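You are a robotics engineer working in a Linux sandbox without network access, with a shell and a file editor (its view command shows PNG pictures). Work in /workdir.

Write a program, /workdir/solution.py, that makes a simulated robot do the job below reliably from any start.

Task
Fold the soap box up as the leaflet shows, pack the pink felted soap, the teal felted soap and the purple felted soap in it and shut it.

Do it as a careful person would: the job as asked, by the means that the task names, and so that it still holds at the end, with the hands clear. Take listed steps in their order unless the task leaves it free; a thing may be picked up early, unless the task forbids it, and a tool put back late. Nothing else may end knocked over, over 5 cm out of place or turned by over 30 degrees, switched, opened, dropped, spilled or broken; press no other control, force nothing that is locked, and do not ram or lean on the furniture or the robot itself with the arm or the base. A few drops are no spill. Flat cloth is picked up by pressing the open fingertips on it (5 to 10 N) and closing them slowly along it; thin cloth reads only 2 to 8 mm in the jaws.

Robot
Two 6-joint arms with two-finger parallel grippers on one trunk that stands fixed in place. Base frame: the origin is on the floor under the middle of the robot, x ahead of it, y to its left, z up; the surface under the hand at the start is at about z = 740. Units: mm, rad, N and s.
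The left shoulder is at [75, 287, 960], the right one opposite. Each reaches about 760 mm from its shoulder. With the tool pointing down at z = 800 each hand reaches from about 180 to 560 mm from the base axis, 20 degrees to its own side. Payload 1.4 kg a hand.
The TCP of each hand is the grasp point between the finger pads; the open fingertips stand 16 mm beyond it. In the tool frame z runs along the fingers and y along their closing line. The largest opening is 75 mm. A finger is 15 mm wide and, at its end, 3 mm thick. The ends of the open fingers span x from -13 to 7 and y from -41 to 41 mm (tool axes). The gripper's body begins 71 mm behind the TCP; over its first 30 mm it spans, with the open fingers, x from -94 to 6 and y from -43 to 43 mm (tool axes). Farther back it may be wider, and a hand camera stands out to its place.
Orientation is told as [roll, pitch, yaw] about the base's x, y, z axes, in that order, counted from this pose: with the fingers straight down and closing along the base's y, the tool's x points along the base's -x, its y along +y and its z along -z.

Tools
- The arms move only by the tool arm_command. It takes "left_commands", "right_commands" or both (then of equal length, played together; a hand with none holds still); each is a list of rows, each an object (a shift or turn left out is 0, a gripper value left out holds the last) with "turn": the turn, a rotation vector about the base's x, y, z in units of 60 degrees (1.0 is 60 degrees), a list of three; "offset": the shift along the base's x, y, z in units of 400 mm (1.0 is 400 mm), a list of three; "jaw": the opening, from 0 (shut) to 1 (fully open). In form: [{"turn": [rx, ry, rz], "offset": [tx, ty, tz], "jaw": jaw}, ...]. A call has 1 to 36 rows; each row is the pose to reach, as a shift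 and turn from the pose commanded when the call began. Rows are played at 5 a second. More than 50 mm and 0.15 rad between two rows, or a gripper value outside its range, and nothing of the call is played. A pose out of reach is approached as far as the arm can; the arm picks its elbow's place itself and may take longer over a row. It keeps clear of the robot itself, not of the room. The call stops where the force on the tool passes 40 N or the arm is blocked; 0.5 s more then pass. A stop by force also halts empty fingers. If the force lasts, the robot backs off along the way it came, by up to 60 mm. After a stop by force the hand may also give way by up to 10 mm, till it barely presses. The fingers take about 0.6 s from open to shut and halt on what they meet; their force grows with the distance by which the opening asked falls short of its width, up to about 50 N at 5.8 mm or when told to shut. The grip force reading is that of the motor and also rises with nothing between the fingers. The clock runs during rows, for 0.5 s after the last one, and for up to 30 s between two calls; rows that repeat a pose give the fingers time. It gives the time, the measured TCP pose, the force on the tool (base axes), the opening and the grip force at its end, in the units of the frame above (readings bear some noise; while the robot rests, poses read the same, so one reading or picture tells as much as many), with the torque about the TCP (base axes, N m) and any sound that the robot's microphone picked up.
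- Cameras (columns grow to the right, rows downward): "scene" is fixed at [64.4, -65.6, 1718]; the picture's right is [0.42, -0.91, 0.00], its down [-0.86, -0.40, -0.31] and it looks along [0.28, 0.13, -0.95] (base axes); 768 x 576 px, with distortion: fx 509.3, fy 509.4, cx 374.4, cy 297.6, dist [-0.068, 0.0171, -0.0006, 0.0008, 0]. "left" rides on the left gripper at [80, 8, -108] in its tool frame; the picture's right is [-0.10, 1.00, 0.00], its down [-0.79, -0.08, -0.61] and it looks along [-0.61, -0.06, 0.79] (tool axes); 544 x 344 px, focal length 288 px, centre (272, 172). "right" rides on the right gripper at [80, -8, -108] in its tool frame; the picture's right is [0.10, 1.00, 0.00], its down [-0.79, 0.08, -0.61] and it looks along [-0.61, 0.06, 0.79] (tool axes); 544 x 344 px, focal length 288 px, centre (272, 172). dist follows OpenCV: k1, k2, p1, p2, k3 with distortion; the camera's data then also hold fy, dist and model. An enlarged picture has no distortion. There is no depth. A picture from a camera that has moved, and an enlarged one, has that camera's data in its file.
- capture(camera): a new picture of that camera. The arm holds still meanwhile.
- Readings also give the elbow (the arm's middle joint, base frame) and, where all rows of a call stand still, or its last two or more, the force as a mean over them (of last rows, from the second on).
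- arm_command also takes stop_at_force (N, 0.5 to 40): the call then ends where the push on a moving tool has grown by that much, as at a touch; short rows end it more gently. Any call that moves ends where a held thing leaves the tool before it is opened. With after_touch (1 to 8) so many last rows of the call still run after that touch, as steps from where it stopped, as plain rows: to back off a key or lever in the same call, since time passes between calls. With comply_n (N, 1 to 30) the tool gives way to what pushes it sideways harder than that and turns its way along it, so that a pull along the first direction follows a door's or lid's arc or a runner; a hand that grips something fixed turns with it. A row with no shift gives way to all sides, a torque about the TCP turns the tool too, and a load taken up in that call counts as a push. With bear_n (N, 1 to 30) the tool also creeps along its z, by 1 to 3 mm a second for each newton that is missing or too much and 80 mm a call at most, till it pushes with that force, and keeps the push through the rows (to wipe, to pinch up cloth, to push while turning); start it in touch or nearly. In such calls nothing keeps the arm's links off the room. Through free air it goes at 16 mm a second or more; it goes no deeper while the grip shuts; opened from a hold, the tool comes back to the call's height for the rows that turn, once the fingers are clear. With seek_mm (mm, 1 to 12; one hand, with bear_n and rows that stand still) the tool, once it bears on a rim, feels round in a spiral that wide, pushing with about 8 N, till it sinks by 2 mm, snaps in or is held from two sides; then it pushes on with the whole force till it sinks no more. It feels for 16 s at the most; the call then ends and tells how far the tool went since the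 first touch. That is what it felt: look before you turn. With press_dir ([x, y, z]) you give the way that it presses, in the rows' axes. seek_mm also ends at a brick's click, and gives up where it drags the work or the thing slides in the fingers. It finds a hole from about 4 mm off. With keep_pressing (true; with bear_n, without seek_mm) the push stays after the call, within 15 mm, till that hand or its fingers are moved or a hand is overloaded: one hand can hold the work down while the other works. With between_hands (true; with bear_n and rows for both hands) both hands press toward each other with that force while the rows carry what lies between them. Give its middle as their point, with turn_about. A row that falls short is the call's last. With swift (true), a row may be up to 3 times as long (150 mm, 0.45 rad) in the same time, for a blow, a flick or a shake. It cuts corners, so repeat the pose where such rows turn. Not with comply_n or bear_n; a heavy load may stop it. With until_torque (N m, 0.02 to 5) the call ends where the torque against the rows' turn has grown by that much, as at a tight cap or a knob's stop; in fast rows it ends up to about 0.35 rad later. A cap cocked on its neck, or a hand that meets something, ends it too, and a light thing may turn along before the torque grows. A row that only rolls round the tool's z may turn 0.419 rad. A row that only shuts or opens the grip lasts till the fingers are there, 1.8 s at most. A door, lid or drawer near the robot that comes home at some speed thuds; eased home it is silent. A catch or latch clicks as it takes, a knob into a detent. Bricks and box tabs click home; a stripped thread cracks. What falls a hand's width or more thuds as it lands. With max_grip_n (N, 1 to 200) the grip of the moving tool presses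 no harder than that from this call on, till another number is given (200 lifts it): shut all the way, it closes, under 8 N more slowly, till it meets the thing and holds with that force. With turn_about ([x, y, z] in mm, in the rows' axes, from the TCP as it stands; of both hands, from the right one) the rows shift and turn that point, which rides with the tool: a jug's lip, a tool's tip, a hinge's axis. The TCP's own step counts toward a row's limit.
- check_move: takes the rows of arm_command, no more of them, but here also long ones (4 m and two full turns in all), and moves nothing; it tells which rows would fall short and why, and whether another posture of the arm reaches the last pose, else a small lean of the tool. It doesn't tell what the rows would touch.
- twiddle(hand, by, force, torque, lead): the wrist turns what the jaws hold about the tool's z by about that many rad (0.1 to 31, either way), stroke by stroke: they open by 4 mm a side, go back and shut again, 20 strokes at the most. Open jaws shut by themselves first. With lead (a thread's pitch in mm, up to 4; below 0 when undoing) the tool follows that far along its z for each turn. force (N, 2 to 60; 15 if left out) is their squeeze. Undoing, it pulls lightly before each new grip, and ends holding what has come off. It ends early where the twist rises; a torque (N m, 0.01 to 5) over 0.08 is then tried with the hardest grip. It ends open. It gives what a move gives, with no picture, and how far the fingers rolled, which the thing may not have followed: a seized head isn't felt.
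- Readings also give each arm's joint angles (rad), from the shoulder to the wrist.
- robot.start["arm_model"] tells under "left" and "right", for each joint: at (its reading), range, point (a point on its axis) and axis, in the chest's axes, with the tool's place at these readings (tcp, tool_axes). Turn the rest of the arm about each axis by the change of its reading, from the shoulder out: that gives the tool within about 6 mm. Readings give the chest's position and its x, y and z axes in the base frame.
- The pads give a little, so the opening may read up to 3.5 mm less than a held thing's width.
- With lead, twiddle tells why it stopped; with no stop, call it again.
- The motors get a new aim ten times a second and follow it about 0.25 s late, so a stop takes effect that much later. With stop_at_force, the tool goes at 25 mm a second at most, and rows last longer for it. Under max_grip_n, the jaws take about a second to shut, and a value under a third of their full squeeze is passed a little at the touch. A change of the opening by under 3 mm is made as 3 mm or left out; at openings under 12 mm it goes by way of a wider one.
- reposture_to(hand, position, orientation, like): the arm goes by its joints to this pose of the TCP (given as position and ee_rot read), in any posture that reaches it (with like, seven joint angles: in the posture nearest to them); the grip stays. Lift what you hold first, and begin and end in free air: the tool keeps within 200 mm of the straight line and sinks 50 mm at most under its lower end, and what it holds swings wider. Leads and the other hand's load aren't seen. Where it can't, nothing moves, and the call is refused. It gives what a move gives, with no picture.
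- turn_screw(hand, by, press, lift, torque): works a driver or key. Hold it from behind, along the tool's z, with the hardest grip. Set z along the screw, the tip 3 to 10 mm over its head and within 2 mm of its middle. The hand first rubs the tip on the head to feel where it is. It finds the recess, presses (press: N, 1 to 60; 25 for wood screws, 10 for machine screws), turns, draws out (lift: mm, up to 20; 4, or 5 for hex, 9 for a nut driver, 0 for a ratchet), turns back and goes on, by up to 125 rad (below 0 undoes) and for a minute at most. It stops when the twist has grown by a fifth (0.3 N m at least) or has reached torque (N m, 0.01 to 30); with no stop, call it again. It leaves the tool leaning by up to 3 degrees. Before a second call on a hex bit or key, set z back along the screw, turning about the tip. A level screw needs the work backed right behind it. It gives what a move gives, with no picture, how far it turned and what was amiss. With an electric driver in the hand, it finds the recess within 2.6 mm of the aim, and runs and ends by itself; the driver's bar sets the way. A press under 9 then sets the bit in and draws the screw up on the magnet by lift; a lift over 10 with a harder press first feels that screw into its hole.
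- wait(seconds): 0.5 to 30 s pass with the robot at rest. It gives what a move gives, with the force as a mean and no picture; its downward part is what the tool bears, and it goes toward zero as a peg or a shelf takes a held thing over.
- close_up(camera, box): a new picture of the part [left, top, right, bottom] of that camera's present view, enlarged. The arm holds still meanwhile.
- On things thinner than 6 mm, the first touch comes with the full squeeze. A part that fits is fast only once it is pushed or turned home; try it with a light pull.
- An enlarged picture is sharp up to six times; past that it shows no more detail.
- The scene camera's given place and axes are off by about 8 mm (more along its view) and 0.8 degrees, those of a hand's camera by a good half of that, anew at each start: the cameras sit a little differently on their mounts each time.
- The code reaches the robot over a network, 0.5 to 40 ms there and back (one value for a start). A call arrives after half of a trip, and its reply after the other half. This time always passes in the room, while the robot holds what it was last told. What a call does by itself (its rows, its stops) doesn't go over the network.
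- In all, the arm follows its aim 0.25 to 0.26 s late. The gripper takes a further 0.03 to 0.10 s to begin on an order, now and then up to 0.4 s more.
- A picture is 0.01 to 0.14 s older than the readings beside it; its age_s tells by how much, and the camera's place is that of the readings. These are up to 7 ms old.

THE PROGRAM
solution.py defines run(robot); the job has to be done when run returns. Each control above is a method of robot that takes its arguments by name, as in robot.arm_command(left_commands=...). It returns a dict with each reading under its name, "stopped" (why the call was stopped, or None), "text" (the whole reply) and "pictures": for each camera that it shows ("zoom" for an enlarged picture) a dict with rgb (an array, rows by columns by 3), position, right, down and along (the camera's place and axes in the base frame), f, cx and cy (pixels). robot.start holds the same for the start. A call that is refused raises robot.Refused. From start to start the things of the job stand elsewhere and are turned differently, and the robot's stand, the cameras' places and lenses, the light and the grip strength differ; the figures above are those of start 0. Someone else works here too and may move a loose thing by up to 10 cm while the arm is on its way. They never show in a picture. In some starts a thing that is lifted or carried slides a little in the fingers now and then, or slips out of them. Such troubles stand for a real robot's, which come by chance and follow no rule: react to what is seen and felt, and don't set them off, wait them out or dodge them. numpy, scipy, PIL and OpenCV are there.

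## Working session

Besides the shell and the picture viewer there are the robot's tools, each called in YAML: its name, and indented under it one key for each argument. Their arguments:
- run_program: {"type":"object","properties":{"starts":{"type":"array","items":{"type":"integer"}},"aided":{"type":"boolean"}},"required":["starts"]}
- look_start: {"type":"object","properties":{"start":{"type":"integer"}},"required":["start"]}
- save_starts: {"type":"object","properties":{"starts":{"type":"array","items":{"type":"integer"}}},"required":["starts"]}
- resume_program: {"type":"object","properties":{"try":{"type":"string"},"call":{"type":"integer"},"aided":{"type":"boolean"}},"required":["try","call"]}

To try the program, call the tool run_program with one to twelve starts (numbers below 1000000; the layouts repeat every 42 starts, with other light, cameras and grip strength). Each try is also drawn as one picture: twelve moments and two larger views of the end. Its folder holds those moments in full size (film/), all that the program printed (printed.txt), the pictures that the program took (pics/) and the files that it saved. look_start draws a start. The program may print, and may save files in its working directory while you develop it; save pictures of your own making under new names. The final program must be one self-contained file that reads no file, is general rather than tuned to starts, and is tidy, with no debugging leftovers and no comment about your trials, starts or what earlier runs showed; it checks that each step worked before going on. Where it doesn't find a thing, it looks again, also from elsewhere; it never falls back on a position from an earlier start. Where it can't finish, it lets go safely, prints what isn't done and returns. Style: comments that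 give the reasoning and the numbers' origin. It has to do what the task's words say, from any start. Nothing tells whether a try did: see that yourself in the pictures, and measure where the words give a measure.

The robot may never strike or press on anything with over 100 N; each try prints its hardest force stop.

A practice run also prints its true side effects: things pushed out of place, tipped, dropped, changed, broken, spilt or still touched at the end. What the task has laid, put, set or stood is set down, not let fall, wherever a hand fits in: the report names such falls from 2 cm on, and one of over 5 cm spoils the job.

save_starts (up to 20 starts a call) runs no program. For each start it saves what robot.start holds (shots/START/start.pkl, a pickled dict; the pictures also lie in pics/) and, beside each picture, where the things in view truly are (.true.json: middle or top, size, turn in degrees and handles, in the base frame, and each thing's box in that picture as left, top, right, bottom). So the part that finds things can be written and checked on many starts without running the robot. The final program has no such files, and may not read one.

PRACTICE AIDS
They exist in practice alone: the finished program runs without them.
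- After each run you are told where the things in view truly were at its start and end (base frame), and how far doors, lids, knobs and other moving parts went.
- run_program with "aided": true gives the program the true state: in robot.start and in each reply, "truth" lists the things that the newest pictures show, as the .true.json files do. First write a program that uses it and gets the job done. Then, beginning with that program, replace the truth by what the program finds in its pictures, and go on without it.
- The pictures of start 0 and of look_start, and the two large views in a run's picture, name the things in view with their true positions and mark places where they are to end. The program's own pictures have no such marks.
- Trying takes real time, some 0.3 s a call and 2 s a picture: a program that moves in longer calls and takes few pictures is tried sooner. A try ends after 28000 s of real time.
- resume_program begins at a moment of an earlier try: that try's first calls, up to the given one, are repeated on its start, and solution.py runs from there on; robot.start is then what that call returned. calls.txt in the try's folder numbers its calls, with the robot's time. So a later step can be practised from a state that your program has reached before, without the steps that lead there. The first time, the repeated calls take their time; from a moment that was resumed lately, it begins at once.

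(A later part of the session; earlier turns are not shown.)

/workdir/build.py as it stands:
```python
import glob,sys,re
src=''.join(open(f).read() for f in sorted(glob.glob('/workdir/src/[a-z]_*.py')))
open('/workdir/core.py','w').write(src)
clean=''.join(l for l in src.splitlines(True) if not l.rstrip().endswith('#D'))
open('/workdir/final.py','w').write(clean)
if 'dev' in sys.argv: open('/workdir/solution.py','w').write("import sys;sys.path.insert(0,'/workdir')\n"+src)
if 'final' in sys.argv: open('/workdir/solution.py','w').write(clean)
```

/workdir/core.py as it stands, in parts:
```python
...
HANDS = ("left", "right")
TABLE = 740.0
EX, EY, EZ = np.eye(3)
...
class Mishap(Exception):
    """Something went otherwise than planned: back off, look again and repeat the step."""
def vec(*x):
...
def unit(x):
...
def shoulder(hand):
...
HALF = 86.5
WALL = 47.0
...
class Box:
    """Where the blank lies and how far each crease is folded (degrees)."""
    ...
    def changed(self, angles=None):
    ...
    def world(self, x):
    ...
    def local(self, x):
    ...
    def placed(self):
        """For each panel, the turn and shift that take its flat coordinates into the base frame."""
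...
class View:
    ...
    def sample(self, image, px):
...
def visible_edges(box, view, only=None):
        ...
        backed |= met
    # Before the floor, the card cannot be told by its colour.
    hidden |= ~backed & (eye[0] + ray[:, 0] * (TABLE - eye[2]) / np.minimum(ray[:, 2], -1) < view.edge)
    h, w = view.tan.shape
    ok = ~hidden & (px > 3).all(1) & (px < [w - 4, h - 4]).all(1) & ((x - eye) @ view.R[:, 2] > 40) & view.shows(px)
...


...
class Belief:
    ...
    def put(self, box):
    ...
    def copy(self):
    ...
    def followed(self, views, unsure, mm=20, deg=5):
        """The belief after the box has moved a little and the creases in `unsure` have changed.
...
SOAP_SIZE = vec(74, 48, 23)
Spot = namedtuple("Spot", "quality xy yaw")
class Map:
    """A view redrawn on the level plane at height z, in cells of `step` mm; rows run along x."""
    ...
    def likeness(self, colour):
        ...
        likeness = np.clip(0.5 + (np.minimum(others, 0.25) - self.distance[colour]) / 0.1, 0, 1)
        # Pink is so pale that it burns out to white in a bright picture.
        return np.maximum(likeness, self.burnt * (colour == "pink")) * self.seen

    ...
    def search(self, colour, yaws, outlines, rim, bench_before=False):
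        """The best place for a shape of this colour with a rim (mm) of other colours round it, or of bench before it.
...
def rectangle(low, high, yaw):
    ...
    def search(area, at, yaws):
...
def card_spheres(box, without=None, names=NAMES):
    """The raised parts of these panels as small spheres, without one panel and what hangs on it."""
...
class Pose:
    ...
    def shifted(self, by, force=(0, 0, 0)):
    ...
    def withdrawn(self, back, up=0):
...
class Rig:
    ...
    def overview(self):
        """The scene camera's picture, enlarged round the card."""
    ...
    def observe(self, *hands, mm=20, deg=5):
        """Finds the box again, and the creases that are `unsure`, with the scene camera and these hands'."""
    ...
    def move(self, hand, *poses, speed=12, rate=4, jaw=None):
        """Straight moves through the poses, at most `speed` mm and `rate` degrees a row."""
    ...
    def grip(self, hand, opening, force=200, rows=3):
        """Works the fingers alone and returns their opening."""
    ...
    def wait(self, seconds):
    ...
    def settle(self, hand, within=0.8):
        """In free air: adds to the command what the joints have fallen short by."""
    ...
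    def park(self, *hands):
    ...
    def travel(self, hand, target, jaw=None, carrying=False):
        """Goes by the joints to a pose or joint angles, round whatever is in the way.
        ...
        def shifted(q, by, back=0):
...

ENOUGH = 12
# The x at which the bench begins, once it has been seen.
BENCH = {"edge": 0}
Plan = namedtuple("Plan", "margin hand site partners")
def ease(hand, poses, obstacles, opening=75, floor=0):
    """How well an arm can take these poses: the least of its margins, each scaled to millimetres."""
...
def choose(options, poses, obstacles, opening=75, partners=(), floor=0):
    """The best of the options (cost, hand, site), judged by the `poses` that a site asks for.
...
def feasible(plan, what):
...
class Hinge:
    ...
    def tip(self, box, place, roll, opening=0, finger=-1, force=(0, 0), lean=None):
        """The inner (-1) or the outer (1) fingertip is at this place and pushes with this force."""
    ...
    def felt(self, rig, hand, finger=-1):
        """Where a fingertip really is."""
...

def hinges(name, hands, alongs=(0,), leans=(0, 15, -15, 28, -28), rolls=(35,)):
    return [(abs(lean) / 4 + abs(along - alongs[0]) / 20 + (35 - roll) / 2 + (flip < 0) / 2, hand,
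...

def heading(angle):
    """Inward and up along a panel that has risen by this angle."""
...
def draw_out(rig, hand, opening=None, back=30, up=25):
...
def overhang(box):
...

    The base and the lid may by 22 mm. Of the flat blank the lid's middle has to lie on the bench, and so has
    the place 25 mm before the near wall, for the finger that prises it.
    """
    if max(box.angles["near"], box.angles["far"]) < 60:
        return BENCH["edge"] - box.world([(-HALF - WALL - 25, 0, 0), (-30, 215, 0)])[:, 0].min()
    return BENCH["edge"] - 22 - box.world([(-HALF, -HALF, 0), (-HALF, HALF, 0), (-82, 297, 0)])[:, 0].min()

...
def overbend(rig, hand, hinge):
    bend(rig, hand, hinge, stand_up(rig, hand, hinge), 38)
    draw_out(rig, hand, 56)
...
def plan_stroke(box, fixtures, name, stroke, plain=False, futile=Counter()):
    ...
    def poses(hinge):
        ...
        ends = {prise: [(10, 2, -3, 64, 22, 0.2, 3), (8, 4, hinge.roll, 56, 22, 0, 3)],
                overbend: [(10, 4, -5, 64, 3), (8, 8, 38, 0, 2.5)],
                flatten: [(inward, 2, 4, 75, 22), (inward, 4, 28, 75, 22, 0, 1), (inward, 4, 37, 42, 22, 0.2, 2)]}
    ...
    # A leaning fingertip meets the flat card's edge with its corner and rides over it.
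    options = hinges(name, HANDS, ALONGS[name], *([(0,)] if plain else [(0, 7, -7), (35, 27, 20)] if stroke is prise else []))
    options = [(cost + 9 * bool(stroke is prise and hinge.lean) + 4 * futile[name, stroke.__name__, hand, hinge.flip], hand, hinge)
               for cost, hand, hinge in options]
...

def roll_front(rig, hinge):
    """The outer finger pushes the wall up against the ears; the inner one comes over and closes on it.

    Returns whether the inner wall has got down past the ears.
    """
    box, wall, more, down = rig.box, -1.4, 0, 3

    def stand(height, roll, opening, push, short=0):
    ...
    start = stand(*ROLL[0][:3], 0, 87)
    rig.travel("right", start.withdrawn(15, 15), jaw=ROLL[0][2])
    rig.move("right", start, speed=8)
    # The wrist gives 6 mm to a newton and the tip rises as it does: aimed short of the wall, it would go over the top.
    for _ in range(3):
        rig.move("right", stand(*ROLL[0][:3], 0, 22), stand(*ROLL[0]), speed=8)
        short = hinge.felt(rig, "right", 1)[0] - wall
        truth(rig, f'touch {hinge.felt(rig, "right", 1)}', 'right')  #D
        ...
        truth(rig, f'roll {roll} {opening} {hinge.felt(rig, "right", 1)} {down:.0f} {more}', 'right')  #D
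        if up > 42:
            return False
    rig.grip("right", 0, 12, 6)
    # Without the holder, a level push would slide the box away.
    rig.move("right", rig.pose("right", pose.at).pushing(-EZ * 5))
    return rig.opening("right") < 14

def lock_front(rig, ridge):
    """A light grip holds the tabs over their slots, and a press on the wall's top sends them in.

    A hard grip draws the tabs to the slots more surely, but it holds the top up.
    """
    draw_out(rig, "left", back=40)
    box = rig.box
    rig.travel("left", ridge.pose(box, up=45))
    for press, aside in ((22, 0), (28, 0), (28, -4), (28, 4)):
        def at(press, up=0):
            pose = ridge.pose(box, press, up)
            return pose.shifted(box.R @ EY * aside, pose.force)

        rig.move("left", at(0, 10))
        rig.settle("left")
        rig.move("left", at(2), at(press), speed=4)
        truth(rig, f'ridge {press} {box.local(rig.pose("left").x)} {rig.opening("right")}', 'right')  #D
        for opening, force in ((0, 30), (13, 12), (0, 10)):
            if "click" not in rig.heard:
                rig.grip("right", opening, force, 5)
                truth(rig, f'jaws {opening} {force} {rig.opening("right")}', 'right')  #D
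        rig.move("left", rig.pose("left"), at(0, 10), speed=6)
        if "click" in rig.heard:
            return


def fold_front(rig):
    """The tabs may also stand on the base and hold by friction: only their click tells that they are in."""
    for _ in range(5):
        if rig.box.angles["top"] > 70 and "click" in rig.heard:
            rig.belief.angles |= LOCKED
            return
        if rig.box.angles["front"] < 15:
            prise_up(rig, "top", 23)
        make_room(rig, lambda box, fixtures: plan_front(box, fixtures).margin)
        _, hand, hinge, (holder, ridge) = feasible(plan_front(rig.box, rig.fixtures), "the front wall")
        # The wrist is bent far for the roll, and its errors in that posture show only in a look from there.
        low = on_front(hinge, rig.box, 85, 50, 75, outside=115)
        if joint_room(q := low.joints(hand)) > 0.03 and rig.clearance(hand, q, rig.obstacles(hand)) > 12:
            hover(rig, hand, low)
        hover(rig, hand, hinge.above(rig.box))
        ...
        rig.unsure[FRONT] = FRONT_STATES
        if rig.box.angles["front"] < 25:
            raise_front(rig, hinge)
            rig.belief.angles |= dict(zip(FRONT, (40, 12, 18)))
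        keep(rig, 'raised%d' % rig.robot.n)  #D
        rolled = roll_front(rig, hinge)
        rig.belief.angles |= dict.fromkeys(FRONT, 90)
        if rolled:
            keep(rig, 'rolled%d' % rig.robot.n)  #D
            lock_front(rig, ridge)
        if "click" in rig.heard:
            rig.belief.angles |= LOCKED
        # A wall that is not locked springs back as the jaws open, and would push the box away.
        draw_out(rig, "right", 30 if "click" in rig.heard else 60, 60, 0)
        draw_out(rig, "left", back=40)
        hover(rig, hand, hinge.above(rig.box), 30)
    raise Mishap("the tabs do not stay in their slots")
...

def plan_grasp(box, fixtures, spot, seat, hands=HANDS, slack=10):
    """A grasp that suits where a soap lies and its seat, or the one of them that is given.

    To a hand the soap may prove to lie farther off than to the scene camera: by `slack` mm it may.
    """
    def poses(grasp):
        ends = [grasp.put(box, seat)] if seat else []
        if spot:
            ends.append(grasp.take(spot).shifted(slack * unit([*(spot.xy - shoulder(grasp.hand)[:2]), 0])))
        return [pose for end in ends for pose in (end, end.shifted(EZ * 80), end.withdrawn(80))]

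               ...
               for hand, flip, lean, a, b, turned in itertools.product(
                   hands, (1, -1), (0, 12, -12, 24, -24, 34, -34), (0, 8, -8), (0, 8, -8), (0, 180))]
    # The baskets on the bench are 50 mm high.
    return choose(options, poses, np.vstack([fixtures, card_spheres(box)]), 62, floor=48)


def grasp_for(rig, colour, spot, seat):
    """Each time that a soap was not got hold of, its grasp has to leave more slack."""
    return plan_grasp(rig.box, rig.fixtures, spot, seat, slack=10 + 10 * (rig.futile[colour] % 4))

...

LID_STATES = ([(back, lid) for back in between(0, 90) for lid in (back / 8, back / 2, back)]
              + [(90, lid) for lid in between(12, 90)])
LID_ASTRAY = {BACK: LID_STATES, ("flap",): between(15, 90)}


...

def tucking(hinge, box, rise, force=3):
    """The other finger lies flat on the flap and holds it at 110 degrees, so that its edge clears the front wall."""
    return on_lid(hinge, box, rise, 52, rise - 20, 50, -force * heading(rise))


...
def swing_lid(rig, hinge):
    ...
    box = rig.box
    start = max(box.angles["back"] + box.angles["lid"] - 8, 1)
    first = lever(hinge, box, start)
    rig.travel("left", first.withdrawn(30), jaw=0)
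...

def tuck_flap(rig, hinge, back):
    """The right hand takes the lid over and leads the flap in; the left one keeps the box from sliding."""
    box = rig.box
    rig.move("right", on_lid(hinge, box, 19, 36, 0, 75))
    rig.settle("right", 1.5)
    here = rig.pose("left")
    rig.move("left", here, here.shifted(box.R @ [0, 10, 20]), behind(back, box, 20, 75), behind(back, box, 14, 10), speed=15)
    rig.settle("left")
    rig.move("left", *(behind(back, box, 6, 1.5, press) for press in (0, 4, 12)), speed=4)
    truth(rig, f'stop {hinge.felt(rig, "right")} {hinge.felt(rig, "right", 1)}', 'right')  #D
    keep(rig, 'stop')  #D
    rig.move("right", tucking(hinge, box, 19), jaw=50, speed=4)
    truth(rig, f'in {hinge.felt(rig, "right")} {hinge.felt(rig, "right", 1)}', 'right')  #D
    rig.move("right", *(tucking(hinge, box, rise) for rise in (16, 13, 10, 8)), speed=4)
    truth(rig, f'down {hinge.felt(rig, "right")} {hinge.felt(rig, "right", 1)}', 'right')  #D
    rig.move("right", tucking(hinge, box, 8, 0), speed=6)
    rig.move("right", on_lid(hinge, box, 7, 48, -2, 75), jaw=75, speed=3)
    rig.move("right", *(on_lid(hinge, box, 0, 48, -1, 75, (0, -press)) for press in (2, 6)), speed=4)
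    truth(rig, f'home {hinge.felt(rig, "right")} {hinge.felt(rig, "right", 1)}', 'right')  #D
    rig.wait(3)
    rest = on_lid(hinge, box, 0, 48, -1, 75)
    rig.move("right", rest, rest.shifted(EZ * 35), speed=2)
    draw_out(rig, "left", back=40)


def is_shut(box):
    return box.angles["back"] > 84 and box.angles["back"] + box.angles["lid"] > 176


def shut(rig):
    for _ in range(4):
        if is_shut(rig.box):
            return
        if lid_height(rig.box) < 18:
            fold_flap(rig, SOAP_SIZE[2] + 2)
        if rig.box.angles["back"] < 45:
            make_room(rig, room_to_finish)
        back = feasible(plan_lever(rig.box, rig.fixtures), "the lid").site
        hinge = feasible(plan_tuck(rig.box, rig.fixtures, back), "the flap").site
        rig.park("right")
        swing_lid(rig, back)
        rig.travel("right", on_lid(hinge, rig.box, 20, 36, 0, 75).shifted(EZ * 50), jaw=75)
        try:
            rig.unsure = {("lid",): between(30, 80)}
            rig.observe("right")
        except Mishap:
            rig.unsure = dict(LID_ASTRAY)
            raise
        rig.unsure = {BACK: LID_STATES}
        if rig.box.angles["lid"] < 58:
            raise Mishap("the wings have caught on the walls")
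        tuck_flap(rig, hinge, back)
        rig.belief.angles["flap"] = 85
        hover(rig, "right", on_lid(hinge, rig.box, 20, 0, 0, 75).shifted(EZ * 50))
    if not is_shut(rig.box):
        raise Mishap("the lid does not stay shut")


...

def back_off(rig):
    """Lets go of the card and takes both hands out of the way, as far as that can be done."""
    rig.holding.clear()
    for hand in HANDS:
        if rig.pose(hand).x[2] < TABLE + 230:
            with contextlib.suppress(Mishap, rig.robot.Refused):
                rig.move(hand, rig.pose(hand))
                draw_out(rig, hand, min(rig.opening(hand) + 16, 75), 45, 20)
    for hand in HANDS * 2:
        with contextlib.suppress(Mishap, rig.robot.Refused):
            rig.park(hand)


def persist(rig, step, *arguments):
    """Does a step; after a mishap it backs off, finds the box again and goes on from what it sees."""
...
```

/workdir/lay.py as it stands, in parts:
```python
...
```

View /workdir/o.png

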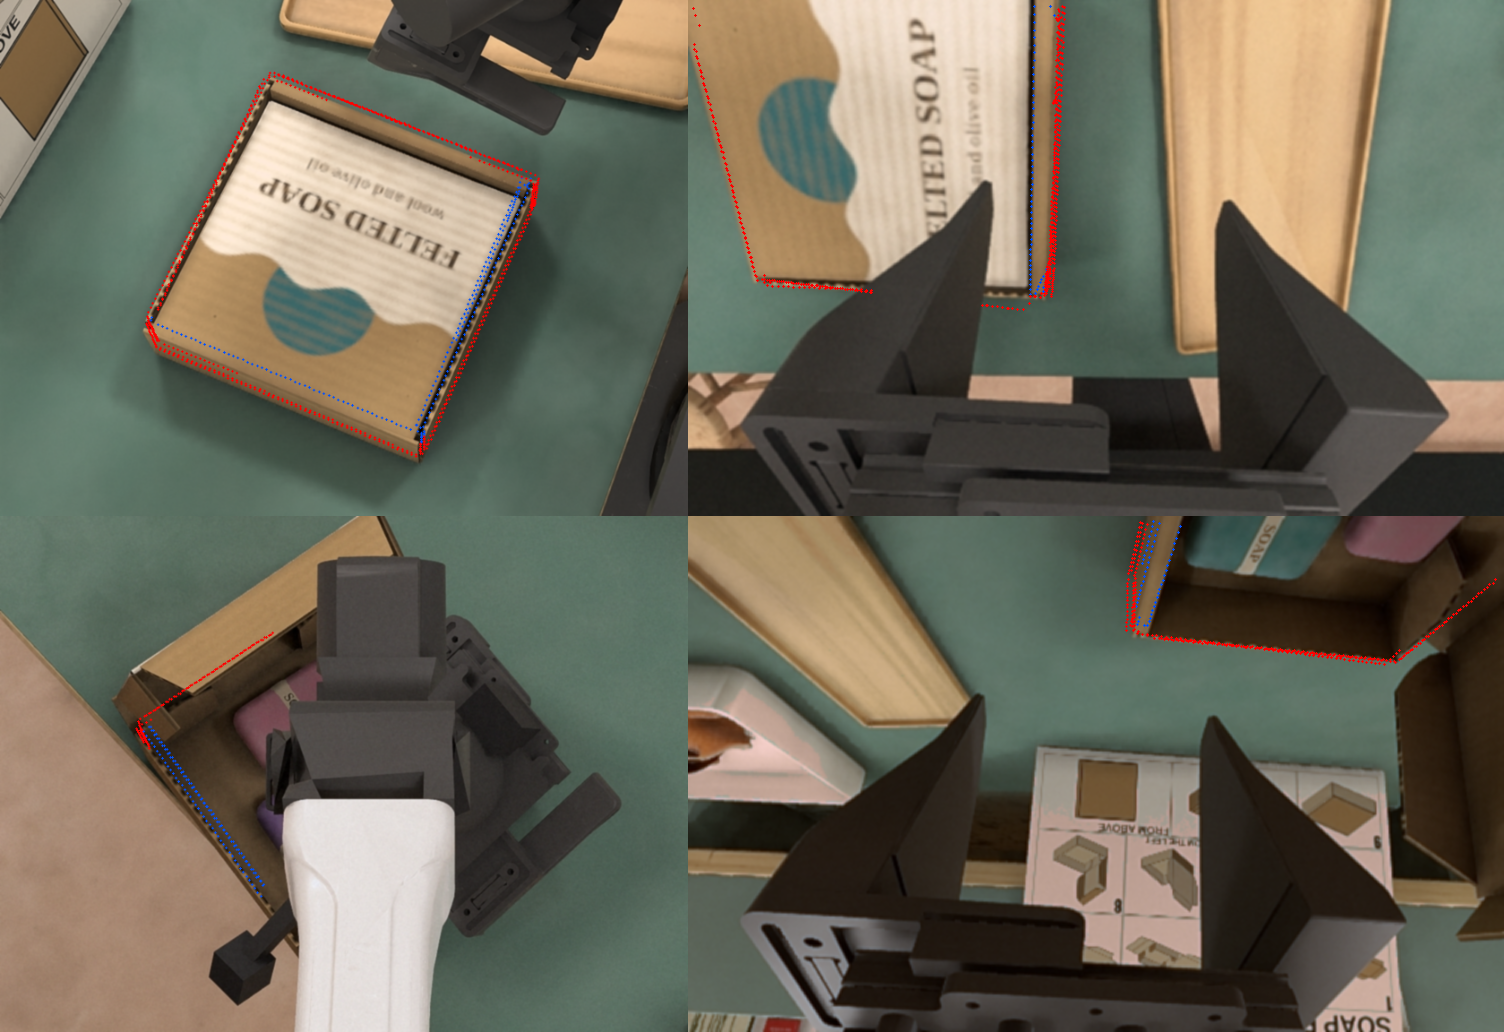

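```bash
cd /workdir && cp -r src src_bak17 && cat > e.py <<'E'
from ed import *
# 1 edge band
sub('b','''    # Before the floor, the card cannot be told by its colour.
    hidden |= ~backed & (eye[0] + ray[:, 0] * (TABLE - eye[2]) / np.minimum(ray[:, 2], -1) < view.edge)
''','''    # Before the floor, the card cannot be told by its colour. Within 30 mm of the bench's edge, the picture decides.
    behind = eye[0] + ray[:, 0] * (TABLE - eye[2]) / np.minimum(ray[:, 2], -1)
    green = view.sample(view.tan, px + 6 * normal) < -0.025 * view.sample(view.light, px + 6 * normal)
    hidden |= ~backed & (behind < view.edge + 30 * ~green)
''')
sub('c','''        # Pink is so pale that it burns out to white in a bright picture.
        return np.maximum(likeness, self.burnt * (colour == "pink")) * self.seen''','''        # Pink and paper are so pale that they burn out to white in a bright picture.
        return np.maximum(likeness, self.burnt * (colour in ("pink", "paper"))) * self.seen''')
# 2 overhang, overbend
sub('f','''Of the flat blank the lid's middle has to lie on the bench, and so has
    the place 25 mm before the near wall, for the finger that prises it.
    """
    if max(box.angles["near"], box.angles["far"]) < 60:
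        return BENCH["edge"] - box.world([(-HALF - WALL - 25, 0, 0), (-30, 215, 0)])[:, 0].min()''','''Of the flat blank the lid's middle has to lie on the bench, and so has
    the place 25 mm before the near wall, for the finger that prises it.
    """
    if max(box.angles["near"], box.angles["far"]) < 60:
        before = 25 + WALL * (box.angles["near"] < 25)
        return BENCH["edge"] - box.world([(-HALF - before, 0, 0), (-30, 215, 0)])[:, 0].min()''')
sub('f','bend(rig, hand, hinge, stand_up(rig, hand, hinge), 38)','bend(rig, hand, hinge, stand_up(rig, hand, hinge), hinge.roll + 3)')
sub('f','(8, 8, 38, 0, 2.5)]','(8, 8, hinge.roll + 3, 0, 2.5)]')
sub('f','''    options = hinges(name, HANDS, ALONGS[name], *([(0,)] if plain else [(0, 7, -7), (35, 27, 20)] if stroke is prise else []))
''','''    leans = (0,) if plain else (0, 7, -7) if stroke is prise else LEANS
    options = hinges(name, HANDS, ALONGS[name], leans, (35,) if plain or stroke is flatten else (35, 27, 20))
''')
sub('e','def hinges(name, hands, alongs=(0,), leans=(0, 15, -15, 28, -28), rolls=(35,)):','def hinges(name, hands, alongs=(0,), leans=LEANS, rolls=(35,)):')
sub('e','ENOUGH = 12\n','ENOUGH = 12\nLEANS = (0, 15, -15, 28, -28)\n')
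# 3 front wall
fn('h','back_off','''def back_off(rig):
    """Lets go of the card and takes both hands out of the way, as far as that can be done."""
    hands = sorted(HANDS, key=lambda hand: hand in rig.holding)
    rig.holding.clear()
    for hand in hands:
        if rig.pose(hand).x[2] < TABLE + 230:
            with contextlib.suppress(Mishap, rig.robot.Refused):
                rig.move(hand, rig.pose(hand))
                # A fold springs open between the fingers, and would ride along in jaws that are less than 60 mm apart.
                draw_out(rig, hand, np.clip(rig.opening(hand) + 16, 60 * (rig.opening(hand) > 1), 75), 45, 20)
    for hand in HANDS * 2:
        with contextlib.suppress(Mishap, rig.robot.Refused):
            rig.park(hand)
''')
sub('f','''def roll_front(rig, hinge):
    """The outer finger pushes the wall up against the ears; the inner one comes over and closes on it.

    Returns whether the inner wall has got down past the ears.
    """
    box, wall, more, down = rig.box, -1.4, 0, 3
''','''def roll_front(rig, hinge, creased):
    """The outer finger pushes the wall up against the ears; the inner one comes over and closes on it.

    Returns whether the inner wall has got down past the ears. One that is `creased` from an earlier try
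    would go down before them, so then the outer finger first stands the wall up by itself.
    """
    box, wall, more, down = rig.box, -1.4, 0, 3
''')
sub('f','''    rig.travel("right", start.withdrawn(15, 15), jaw=ROLL[0][2])
    rig.move("right", start, speed=8)
    # The wrist gives 6 mm to a newton and the tip rises as it does: aimed short of the wall, it would go over the top.
    for _ in range(3):
        rig.move("right", stand(*ROLL[0][:3], 0, 22), stand(*ROLL[0]), speed=8)
''','''    rig.travel("right", start.withdrawn(15, 15), jaw=75 if creased else ROLL[0][2])
    rig.move("right", start, speed=8)
    if creased:
        rig.move("right", *(hinge.tip(box, 35 * heading(a) + 1.4 * heading(a - 90), -ROLL[0][1], 75, 1, push * heading(a + 90))
                            for a, push in ((45, 0), (55, 1.5), (70, 2.5), (90, 3))), speed=6)
        truth(rig, f'stood {hinge.felt(rig, "right", 1)}', 'right')  #D
        rig.move("right", stand(*ROLL[0]), jaw=ROLL[0][2], speed=5)
    # The wrist gives 6 mm to a newton and the tip rises as it does: aimed short of the wall, it would go over the top.
    for k in range(3):
        if k or not creased:
            rig.move("right", stand(*ROLL[0][:3], 0, 22), stand(*ROLL[0]), speed=8)
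''')
fn('f','lock_front','''def lock_front(rig, ridge):
    """A light grip holds the tabs over their slots, and a press on the wall's top sends them in.

    A hard grip draws the tabs to the slots more surely, but it holds the top up.
    """
    def at(press, up=0):
        pose = ridge.pose(rig.box, press, up)
        return pose.shifted(rig.box.R @ EY * aside, pose.force)

    aside, missed = 0, True
    for press in (22, 28, 28, 28, 28):
        if missed:
            # The roll shifts the box, and the left arm errs in its own way in this posture.
            draw_out(rig, "left", back=40)
            rig.travel("left", at(0, 45))
            rig.belief.angles |= dict(zip(FRONT, (90, 52, 120)))
            rig.unsure, unsure = {}, rig.unsure
            with contextlib.suppress(Mishap):
                rig.observe("left", mm=12)
            rig.unsure = unsure
        # Fingers that slide off the top land hard enough to stop the call.
        with contextlib.suppress(Mishap):
            rig.move("left", at(0, 10))
            rig.settle("left")
            rig.move("left", at(2), at(press), speed=4)
            truth(rig, f'ridge {press} {rig.box.local(rig.pose("left").x)} {rig.opening("right")}', 'right')  #D
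            for opening, force in ((0, 30), (13, 12), (0, 10)):
                if "click" not in rig.heard and rig.box.local(rig.pose("left").x)[2] > 44:
                    rig.grip("right", opening, force, 5)
                    truth(rig, f'jaws {opening} {force} {rig.opening("right")}', 'right')  #D
        _, across, up = rig.box.local(rig.pose("left").x) - ridge.spot
        missed = up < -5 or abs(across - aside) > 5
        if missed:
            aside -= np.clip(across - aside, -3, 3)
            rig.grip("right", 0, 10, 5)
        else:
            rig.move("left", rig.pose("left"), at(0, 10), speed=6)
        if "click" in rig.heard or rig.opening("right") > 14:
            return
''')
sub('f','''        if rig.box.angles["front"] < 25:
            raise_front(rig, hinge)
''','''        if rig.box.angles["front"] < 25:
            raise_front(rig, hinge)
''')
sub('f','''        rolled = roll_front(rig, hinge)
        rig.belief.angles |= dict.fromkeys(FRONT, 90)
        if rolled:
            keep(rig, 'rolled%d' % rig.robot.n)  #D
            lock_front(rig, ridge)
        if "click" in rig.heard:
            rig.belief.angles |= LOCKED
        # A wall that is not locked springs back as the jaws open, and would push the box away.
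        draw_out(rig, "right", 30 if "click" in rig.heard else 60, 60, 0)
        draw_out(rig, "left", back=40)
''','''        if roll_front(rig, hinge):
            keep(rig, 'rolled%d' % rig.robot.n)  #D
            lock_front(rig, ridge)
        rig.belief.angles |= LOCKED if "click" in rig.heard else dict.fromkeys(FRONT, 90)
        # A wall that is not locked springs back as the jaws open, and would push the box away.
        draw_out(rig, "right", 30 if "click" in rig.heard else 60, 60, 0)
        draw_out(rig, "left", back=40)
''')
sub('f','def roll_front(rig, hinge, creased):','def roll_front(rig, hinge):')
sub('f','''Returns whether the inner wall has got down past the ears. One that is `creased` from an earlier try
    would go down before them, so then the outer finger first stands the wall up by itself.
    """
    box, wall, more, down = rig.box, -1.4, 0, 3
''','''Returns whether the inner wall has got down past the ears. One that is creased from an earlier try
    would go down before them, so then the outer finger first stands the wall up by itself.
    """
    box, wall, more, down, creased = rig.box, -1.4, 0, 3, "inner" in rig.flattened
''')
sub('f','''        if up > 42:
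            return False
''','''        if up > 42:
            return False
        if roll < 10:
            rig.flattened.add("inner")
''')
# 4 lid
fn('g','tucking','''def tucking(hinge, box, rise, force=3):
    """The other finger meets the flap 18 mm below its crease and bends it in, so that its edge clears the front wall."""
    return on_lid(hinge, box, rise, 52, rise - 25, 50, -force * heading(rise))
''')
sub('g','''    start = max(box.angles["back"] + box.angles["lid"] - 8, 1)
''','''    R, t = box.placed()["lid"]
    start = max(a for a in range(1, 150) if a == 1 or (t - lever(hinge, box, a).x) @ R[:, 2] > 22)
''')
fn('g','tuck_flap','''def tuck_flap(rig, hinge, back):
    """The right hand takes the lid over and leads the flap in; the left one keeps the box from sliding."""
    box = rig.box
    rig.move("right", on_lid(hinge, box, 19, 36, 0, 75))
    rig.settle("right", 1.5)
    here = rig.pose("left")
    rig.move("left", here, here.shifted(box.R @ [0, 10, 20]), behind(back, box, 20, 75), behind(back, box, 14, 10), speed=15)
    rig.settle("left")
    rig.move("left", *(behind(back, box, 6, 1.5, press) for press in (0, 4, 12)), speed=4)
    truth(rig, f'stop {hinge.felt(rig, "right")} {hinge.felt(rig, "right", 1)}', 'right')  #D
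    keep(rig, 'stop')  #D
    for force in (3, 4, 5):
        rig.move("right", tucking(hinge, box, 19, force), jaw=50, speed=4)
        # The box slides until it meets the stop, and that takes the push away: the hand follows it.
        slid = (rig.pose("right", rig.goal["right"].at).x - rig.goal["right"].x) @ box.R @ EY
        box = Box(box.world([0, np.clip(slid - 2, 0, 14), 0])[:2], box.yaw, box.angles)
        rig.move("right", tucking(hinge, box, 19, force), speed=4)
        truth(rig, f'in {slid:.0f} {hinge.felt(rig, "right")} {hinge.felt(rig, "right", 1)}', 'right')  #D
        rig.move("right", *(tucking(hinge, box, rise, force) for rise in (16, 13, 10, 8)), speed=4)
        truth(rig, f'down {hinge.felt(rig, "right")} {hinge.felt(rig, "right", 1)}', 'right')  #D
        # A flap that stands on the front wall holds the finger up at 80 mm.
        if hinge.felt(rig, "right")[1] < 77:
            break
    else:
        raise Mishap("the flap does not go in")
    rig.move("right", tucking(hinge, box, 8, 0), speed=6)
    rig.move("right", on_lid(hinge, box, 7, 48, -2, 75), jaw=75, speed=3)
    press_home(rig, hinge, box)
    draw_out(rig, "left", back=40)


def press_home(rig, hinge, box):
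    rig.move("right", *(on_lid(hinge, box, 0, 48, -1, 75, (0, -press)) for press in (2, 6)), speed=4)
    truth(rig, f'home {hinge.felt(rig, "right")} {hinge.felt(rig, "right", 1)}', 'right')  #D
    rig.wait(3)
    rest = on_lid(hinge, box, 0, 48, -1, 75)
    rig.move("right", rest, rest.shifted(EZ * 35), speed=2)
''')
fn('g','is_shut','''def lid_offset(rig):
    """How far from its place (mm) the white print on the lid's front is seen; None if it is not seen.

    Open or shut, the box has the same outline. A lid that is 8 degrees short shows its print 7 mm aside.
    """
    rig.park()
    view, trial = rig.overview(), rig.belief.copy()
    trial.angles |= SHUT
    box = trial.followed([view], {}).box
    field = Map(view, box.xy, (120, 120), 1, TABLE + 41).search(
        "paper", [box.yaw], lambda yaw: [rectangle((-79, -20), (79, 20), yaw)], 6)
    log('print', field.quality * 100, box.local([*field.xy, 0])[:2])  #D
    if field.quality > 0.3 and (offset := np.linalg.norm(field.xy - box.world([-2.5, -55, 0])[:2])) < 16:
        rig.belief.put(box)
        return offset
''')
fn('g','shut','''def shut(rig):
    for tries_left in (4, 3, 2, 1, 0):
        offset = lid_offset(rig)
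        if offset is not None and offset < 7:
            return
        if not tries_left:
            raise Mishap("the lid does not stay shut")
        if offset is None and rig.box.angles["back"] + rig.box.angles["lid"] > 140:
            rig.belief.angles |= dict.fromkeys(BACK + ("flap",), 50)
            rig.unsure = dict(LID_ASTRAY)
            rig.observe()
        if lid_height(rig.box) < 18:
            fold_flap(rig, SOAP_SIZE[2] + 2)
        if rig.box.angles["back"] < 45:
            make_room(rig, room_to_finish)
        back = feasible(plan_lever(rig.box, rig.fixtures), "the lid").site
        hinge = feasible(plan_tuck(rig.box, rig.fixtures, back), "the flap").site
        if offset is None:
            swing_lid(rig, back)
        rig.travel("right", on_lid(hinge, rig.box, 20, 36, 0, 75).shifted(EZ * 50), jaw=75)
        if offset is None:
            check_lid(rig)
            tuck_flap(rig, hinge, back)
        else:
            rig.move("right", on_lid(hinge, rig.box, 15, 48, -1, 75))
            press_home(rig, hinge, rig.box)
        rig.belief.angles |= SHUT
''')
sub('g','''def tuck_flap(rig, hinge, back):''','''def check_lid(rig):
    rig.unsure = {("lid",): between(30, 80)}
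    try:
        rig.observe("right")
    finally:
        rig.unsure = dict(LID_ASTRAY)
    if rig.box.angles["lid"] < 58:
        raise Mishap("the wings have caught on the walls")


def tuck_flap(rig, hinge, back):''')
sub('g','''LID_STATES = ([(back, lid) for back in between(0, 90) for lid in (back / 8, back / 2, back)]
              + [(90, lid) for lid in between(12, 90)])
LID_ASTRAY = {BACK: LID_STATES, ("flap",): between(15, 90)}
''','''SHUT = {"back": 88, "lid": 93, "flap": 87}
# A lid that is let go springs back to anywhere between the table and upright.
LID_ASTRAY = {BACK: [(back, lid) for back in between(0, 90) for lid in (back / 8, back / 2, back)]
              + [(90, lid) for lid in between(12, 60)], ("flap",): between(15, 90)}
''')
# 5 grasps
sub('g','''def plan_grasp(box, fixtures, spot, seat, hands=HANDS, slack=10):
    """A grasp that suits where a soap lies and its seat, or the one of them that is given.

    To a hand the soap may prove to lie farther off than to the scene camera: by `slack` mm it may.
    """
    def poses(grasp):
        ends = [grasp.put(box, seat)] if seat else []
        if spot:
            ends.append(grasp.take(spot).shifted(slack * unit([*(spot.xy - shoulder(grasp.hand)[:2]), 0])))
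''','''def plan_grasp(box, fixtures, spot, seat, hands=HANDS, misses=0):
    """A grasp that suits where a soap lies and its seat, or the one of them that is given.

    To a hand the soap may prove to lie nearer or farther than to the scene camera, the more so after `misses`.
    """
    def poses(grasp):
        ends = [grasp.put(box, seat)] if seat else []
        if spot:
            slack = 10 + 10 * misses if spot.xy[0] > 330 else -6
            ends.append(grasp.take(spot).shifted(slack * unit([*(spot.xy - shoulder(grasp.hand)[:2]), 0])))
''')
sub('g','(0, 12, -12, 24, -24, 34, -34)','(0, 10, -10, 18, -18, 25, -25, 34, -34)')
sub('g','''    # The baskets on the bench are 50 mm high.
    return choose(options, poses, np.vstack([fixtures, card_spheres(box)]), 62, floor=48)''','''    # The baskets on the bench are 50 mm high, the soaps on their tray 27.
    return choose(options, poses, np.vstack([fixtures, card_spheres(box)]), 62, floor=46 - 5 * misses)''')
fn('g','grasp_for','''def grasp_for(rig, colour, spot, seat):
    return plan_grasp(rig.box, rig.fixtures, spot, seat, misses=rig.futile[colour] % 4)
''')
E
python3 e.py && python3 build.py dev && cat > t.py <<'E'
import core,dev
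from core import *
rig=dev.offline('100_start24/s10',vars(core))
for xy in ((229,-245),(260,-166),(295,-84)):
  spot=Spot(1,vec(*xy),157.5)
  for m in range(3):
    p=plan_grasp(rig.box,rig.fixtures,spot,SEATS[0],misses=m);print(xy,m,round(p.margin,1),p.hand,dev.brief(p.site),ease(p.hand,[p.site.take(spot,u) for u in (0,80)],rig.fixtures)[0])
rig=dev.offline('100_start7/s12',vars(core))
for ang in ((14,0),(50,51),(90,40),(5,2)):
    box=rig.box.changed(dict(zip(BACK,ang)));hinge=plan_lever(box,rig.fixtures).site
    R,t=box.placed()['lid'];print(ang,max(a for a in range(1,150) if a==1 or (t-lever(hinge,box,a).x)@R[:,2]>22),plan_tuck(box,rig.fixtures,hinge).margin)
E
python3 t.py; python3 chain.py 17 7 24
```

```text
(229, -245) 0 -7.7 right {'flip': -1, 'lean': -18, 'rolls': (0, 0), 'turned': 0} 26.97326599023907
(229, -245) 1 -7.7 right {'flip': -1, 'lean': -18, 'rolls': (0, 0), 'turned': 0} 26.97326599023907
(229, -245) 2 -7.7 right {'flip': -1, 'lean': -18, 'rolls': (0, 0), 'turned': 0} 26.97326599023907
(260, -166) 0 2.4 left {'flip': -1, 'lean': 0, 'rolls': (8, 0), 'turned': 180} 4.806216737922682
(260, -166) 1 2.4 left {'flip': -1, 'lean': 0, 'rolls': (8, 0), 'turned': 180} 4.806216737922682
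(260, -166) 2 2.4 left {'flip': -1, 'lean': 0, 'rolls': (8, 0), 'turned': 180} 4.806216737922682
(295, -84) 0 18.7 left {'flip': -1, 'lean': 0, 'rolls': (0, 0), 'turned': 180} 32.91230953290497
(295, -84) 1 18.7 left {'flip': -1, 'lean': 0, 'rolls': (0, 0), 'turned': 180} 32.91230953290497
(295, -84) 2 18.7 left {'flip': -1, 'lean': 0, 'rolls': (0, 0), 'turned': 180} 32.91230953290497
(14, 0) 7 44.623554226895024
(50, 51) 83 44.623554226895024
(90, 40) 121 44.623554226895024
(5, 2) 1 44.623554226895024
17 e288 lf712(0.7) [S460,140,7] [d385,140,-4] NBE:1 top:-1
7 e336 lf756(0.7) [d415,125,-4] [d430,125,-8] [d445,125,-4]
24 e148 lf552(1.0) [d385,185,0] [d370,185,-4] [d430,155,12] front:0 [d355,110,8] far wingov:1
```

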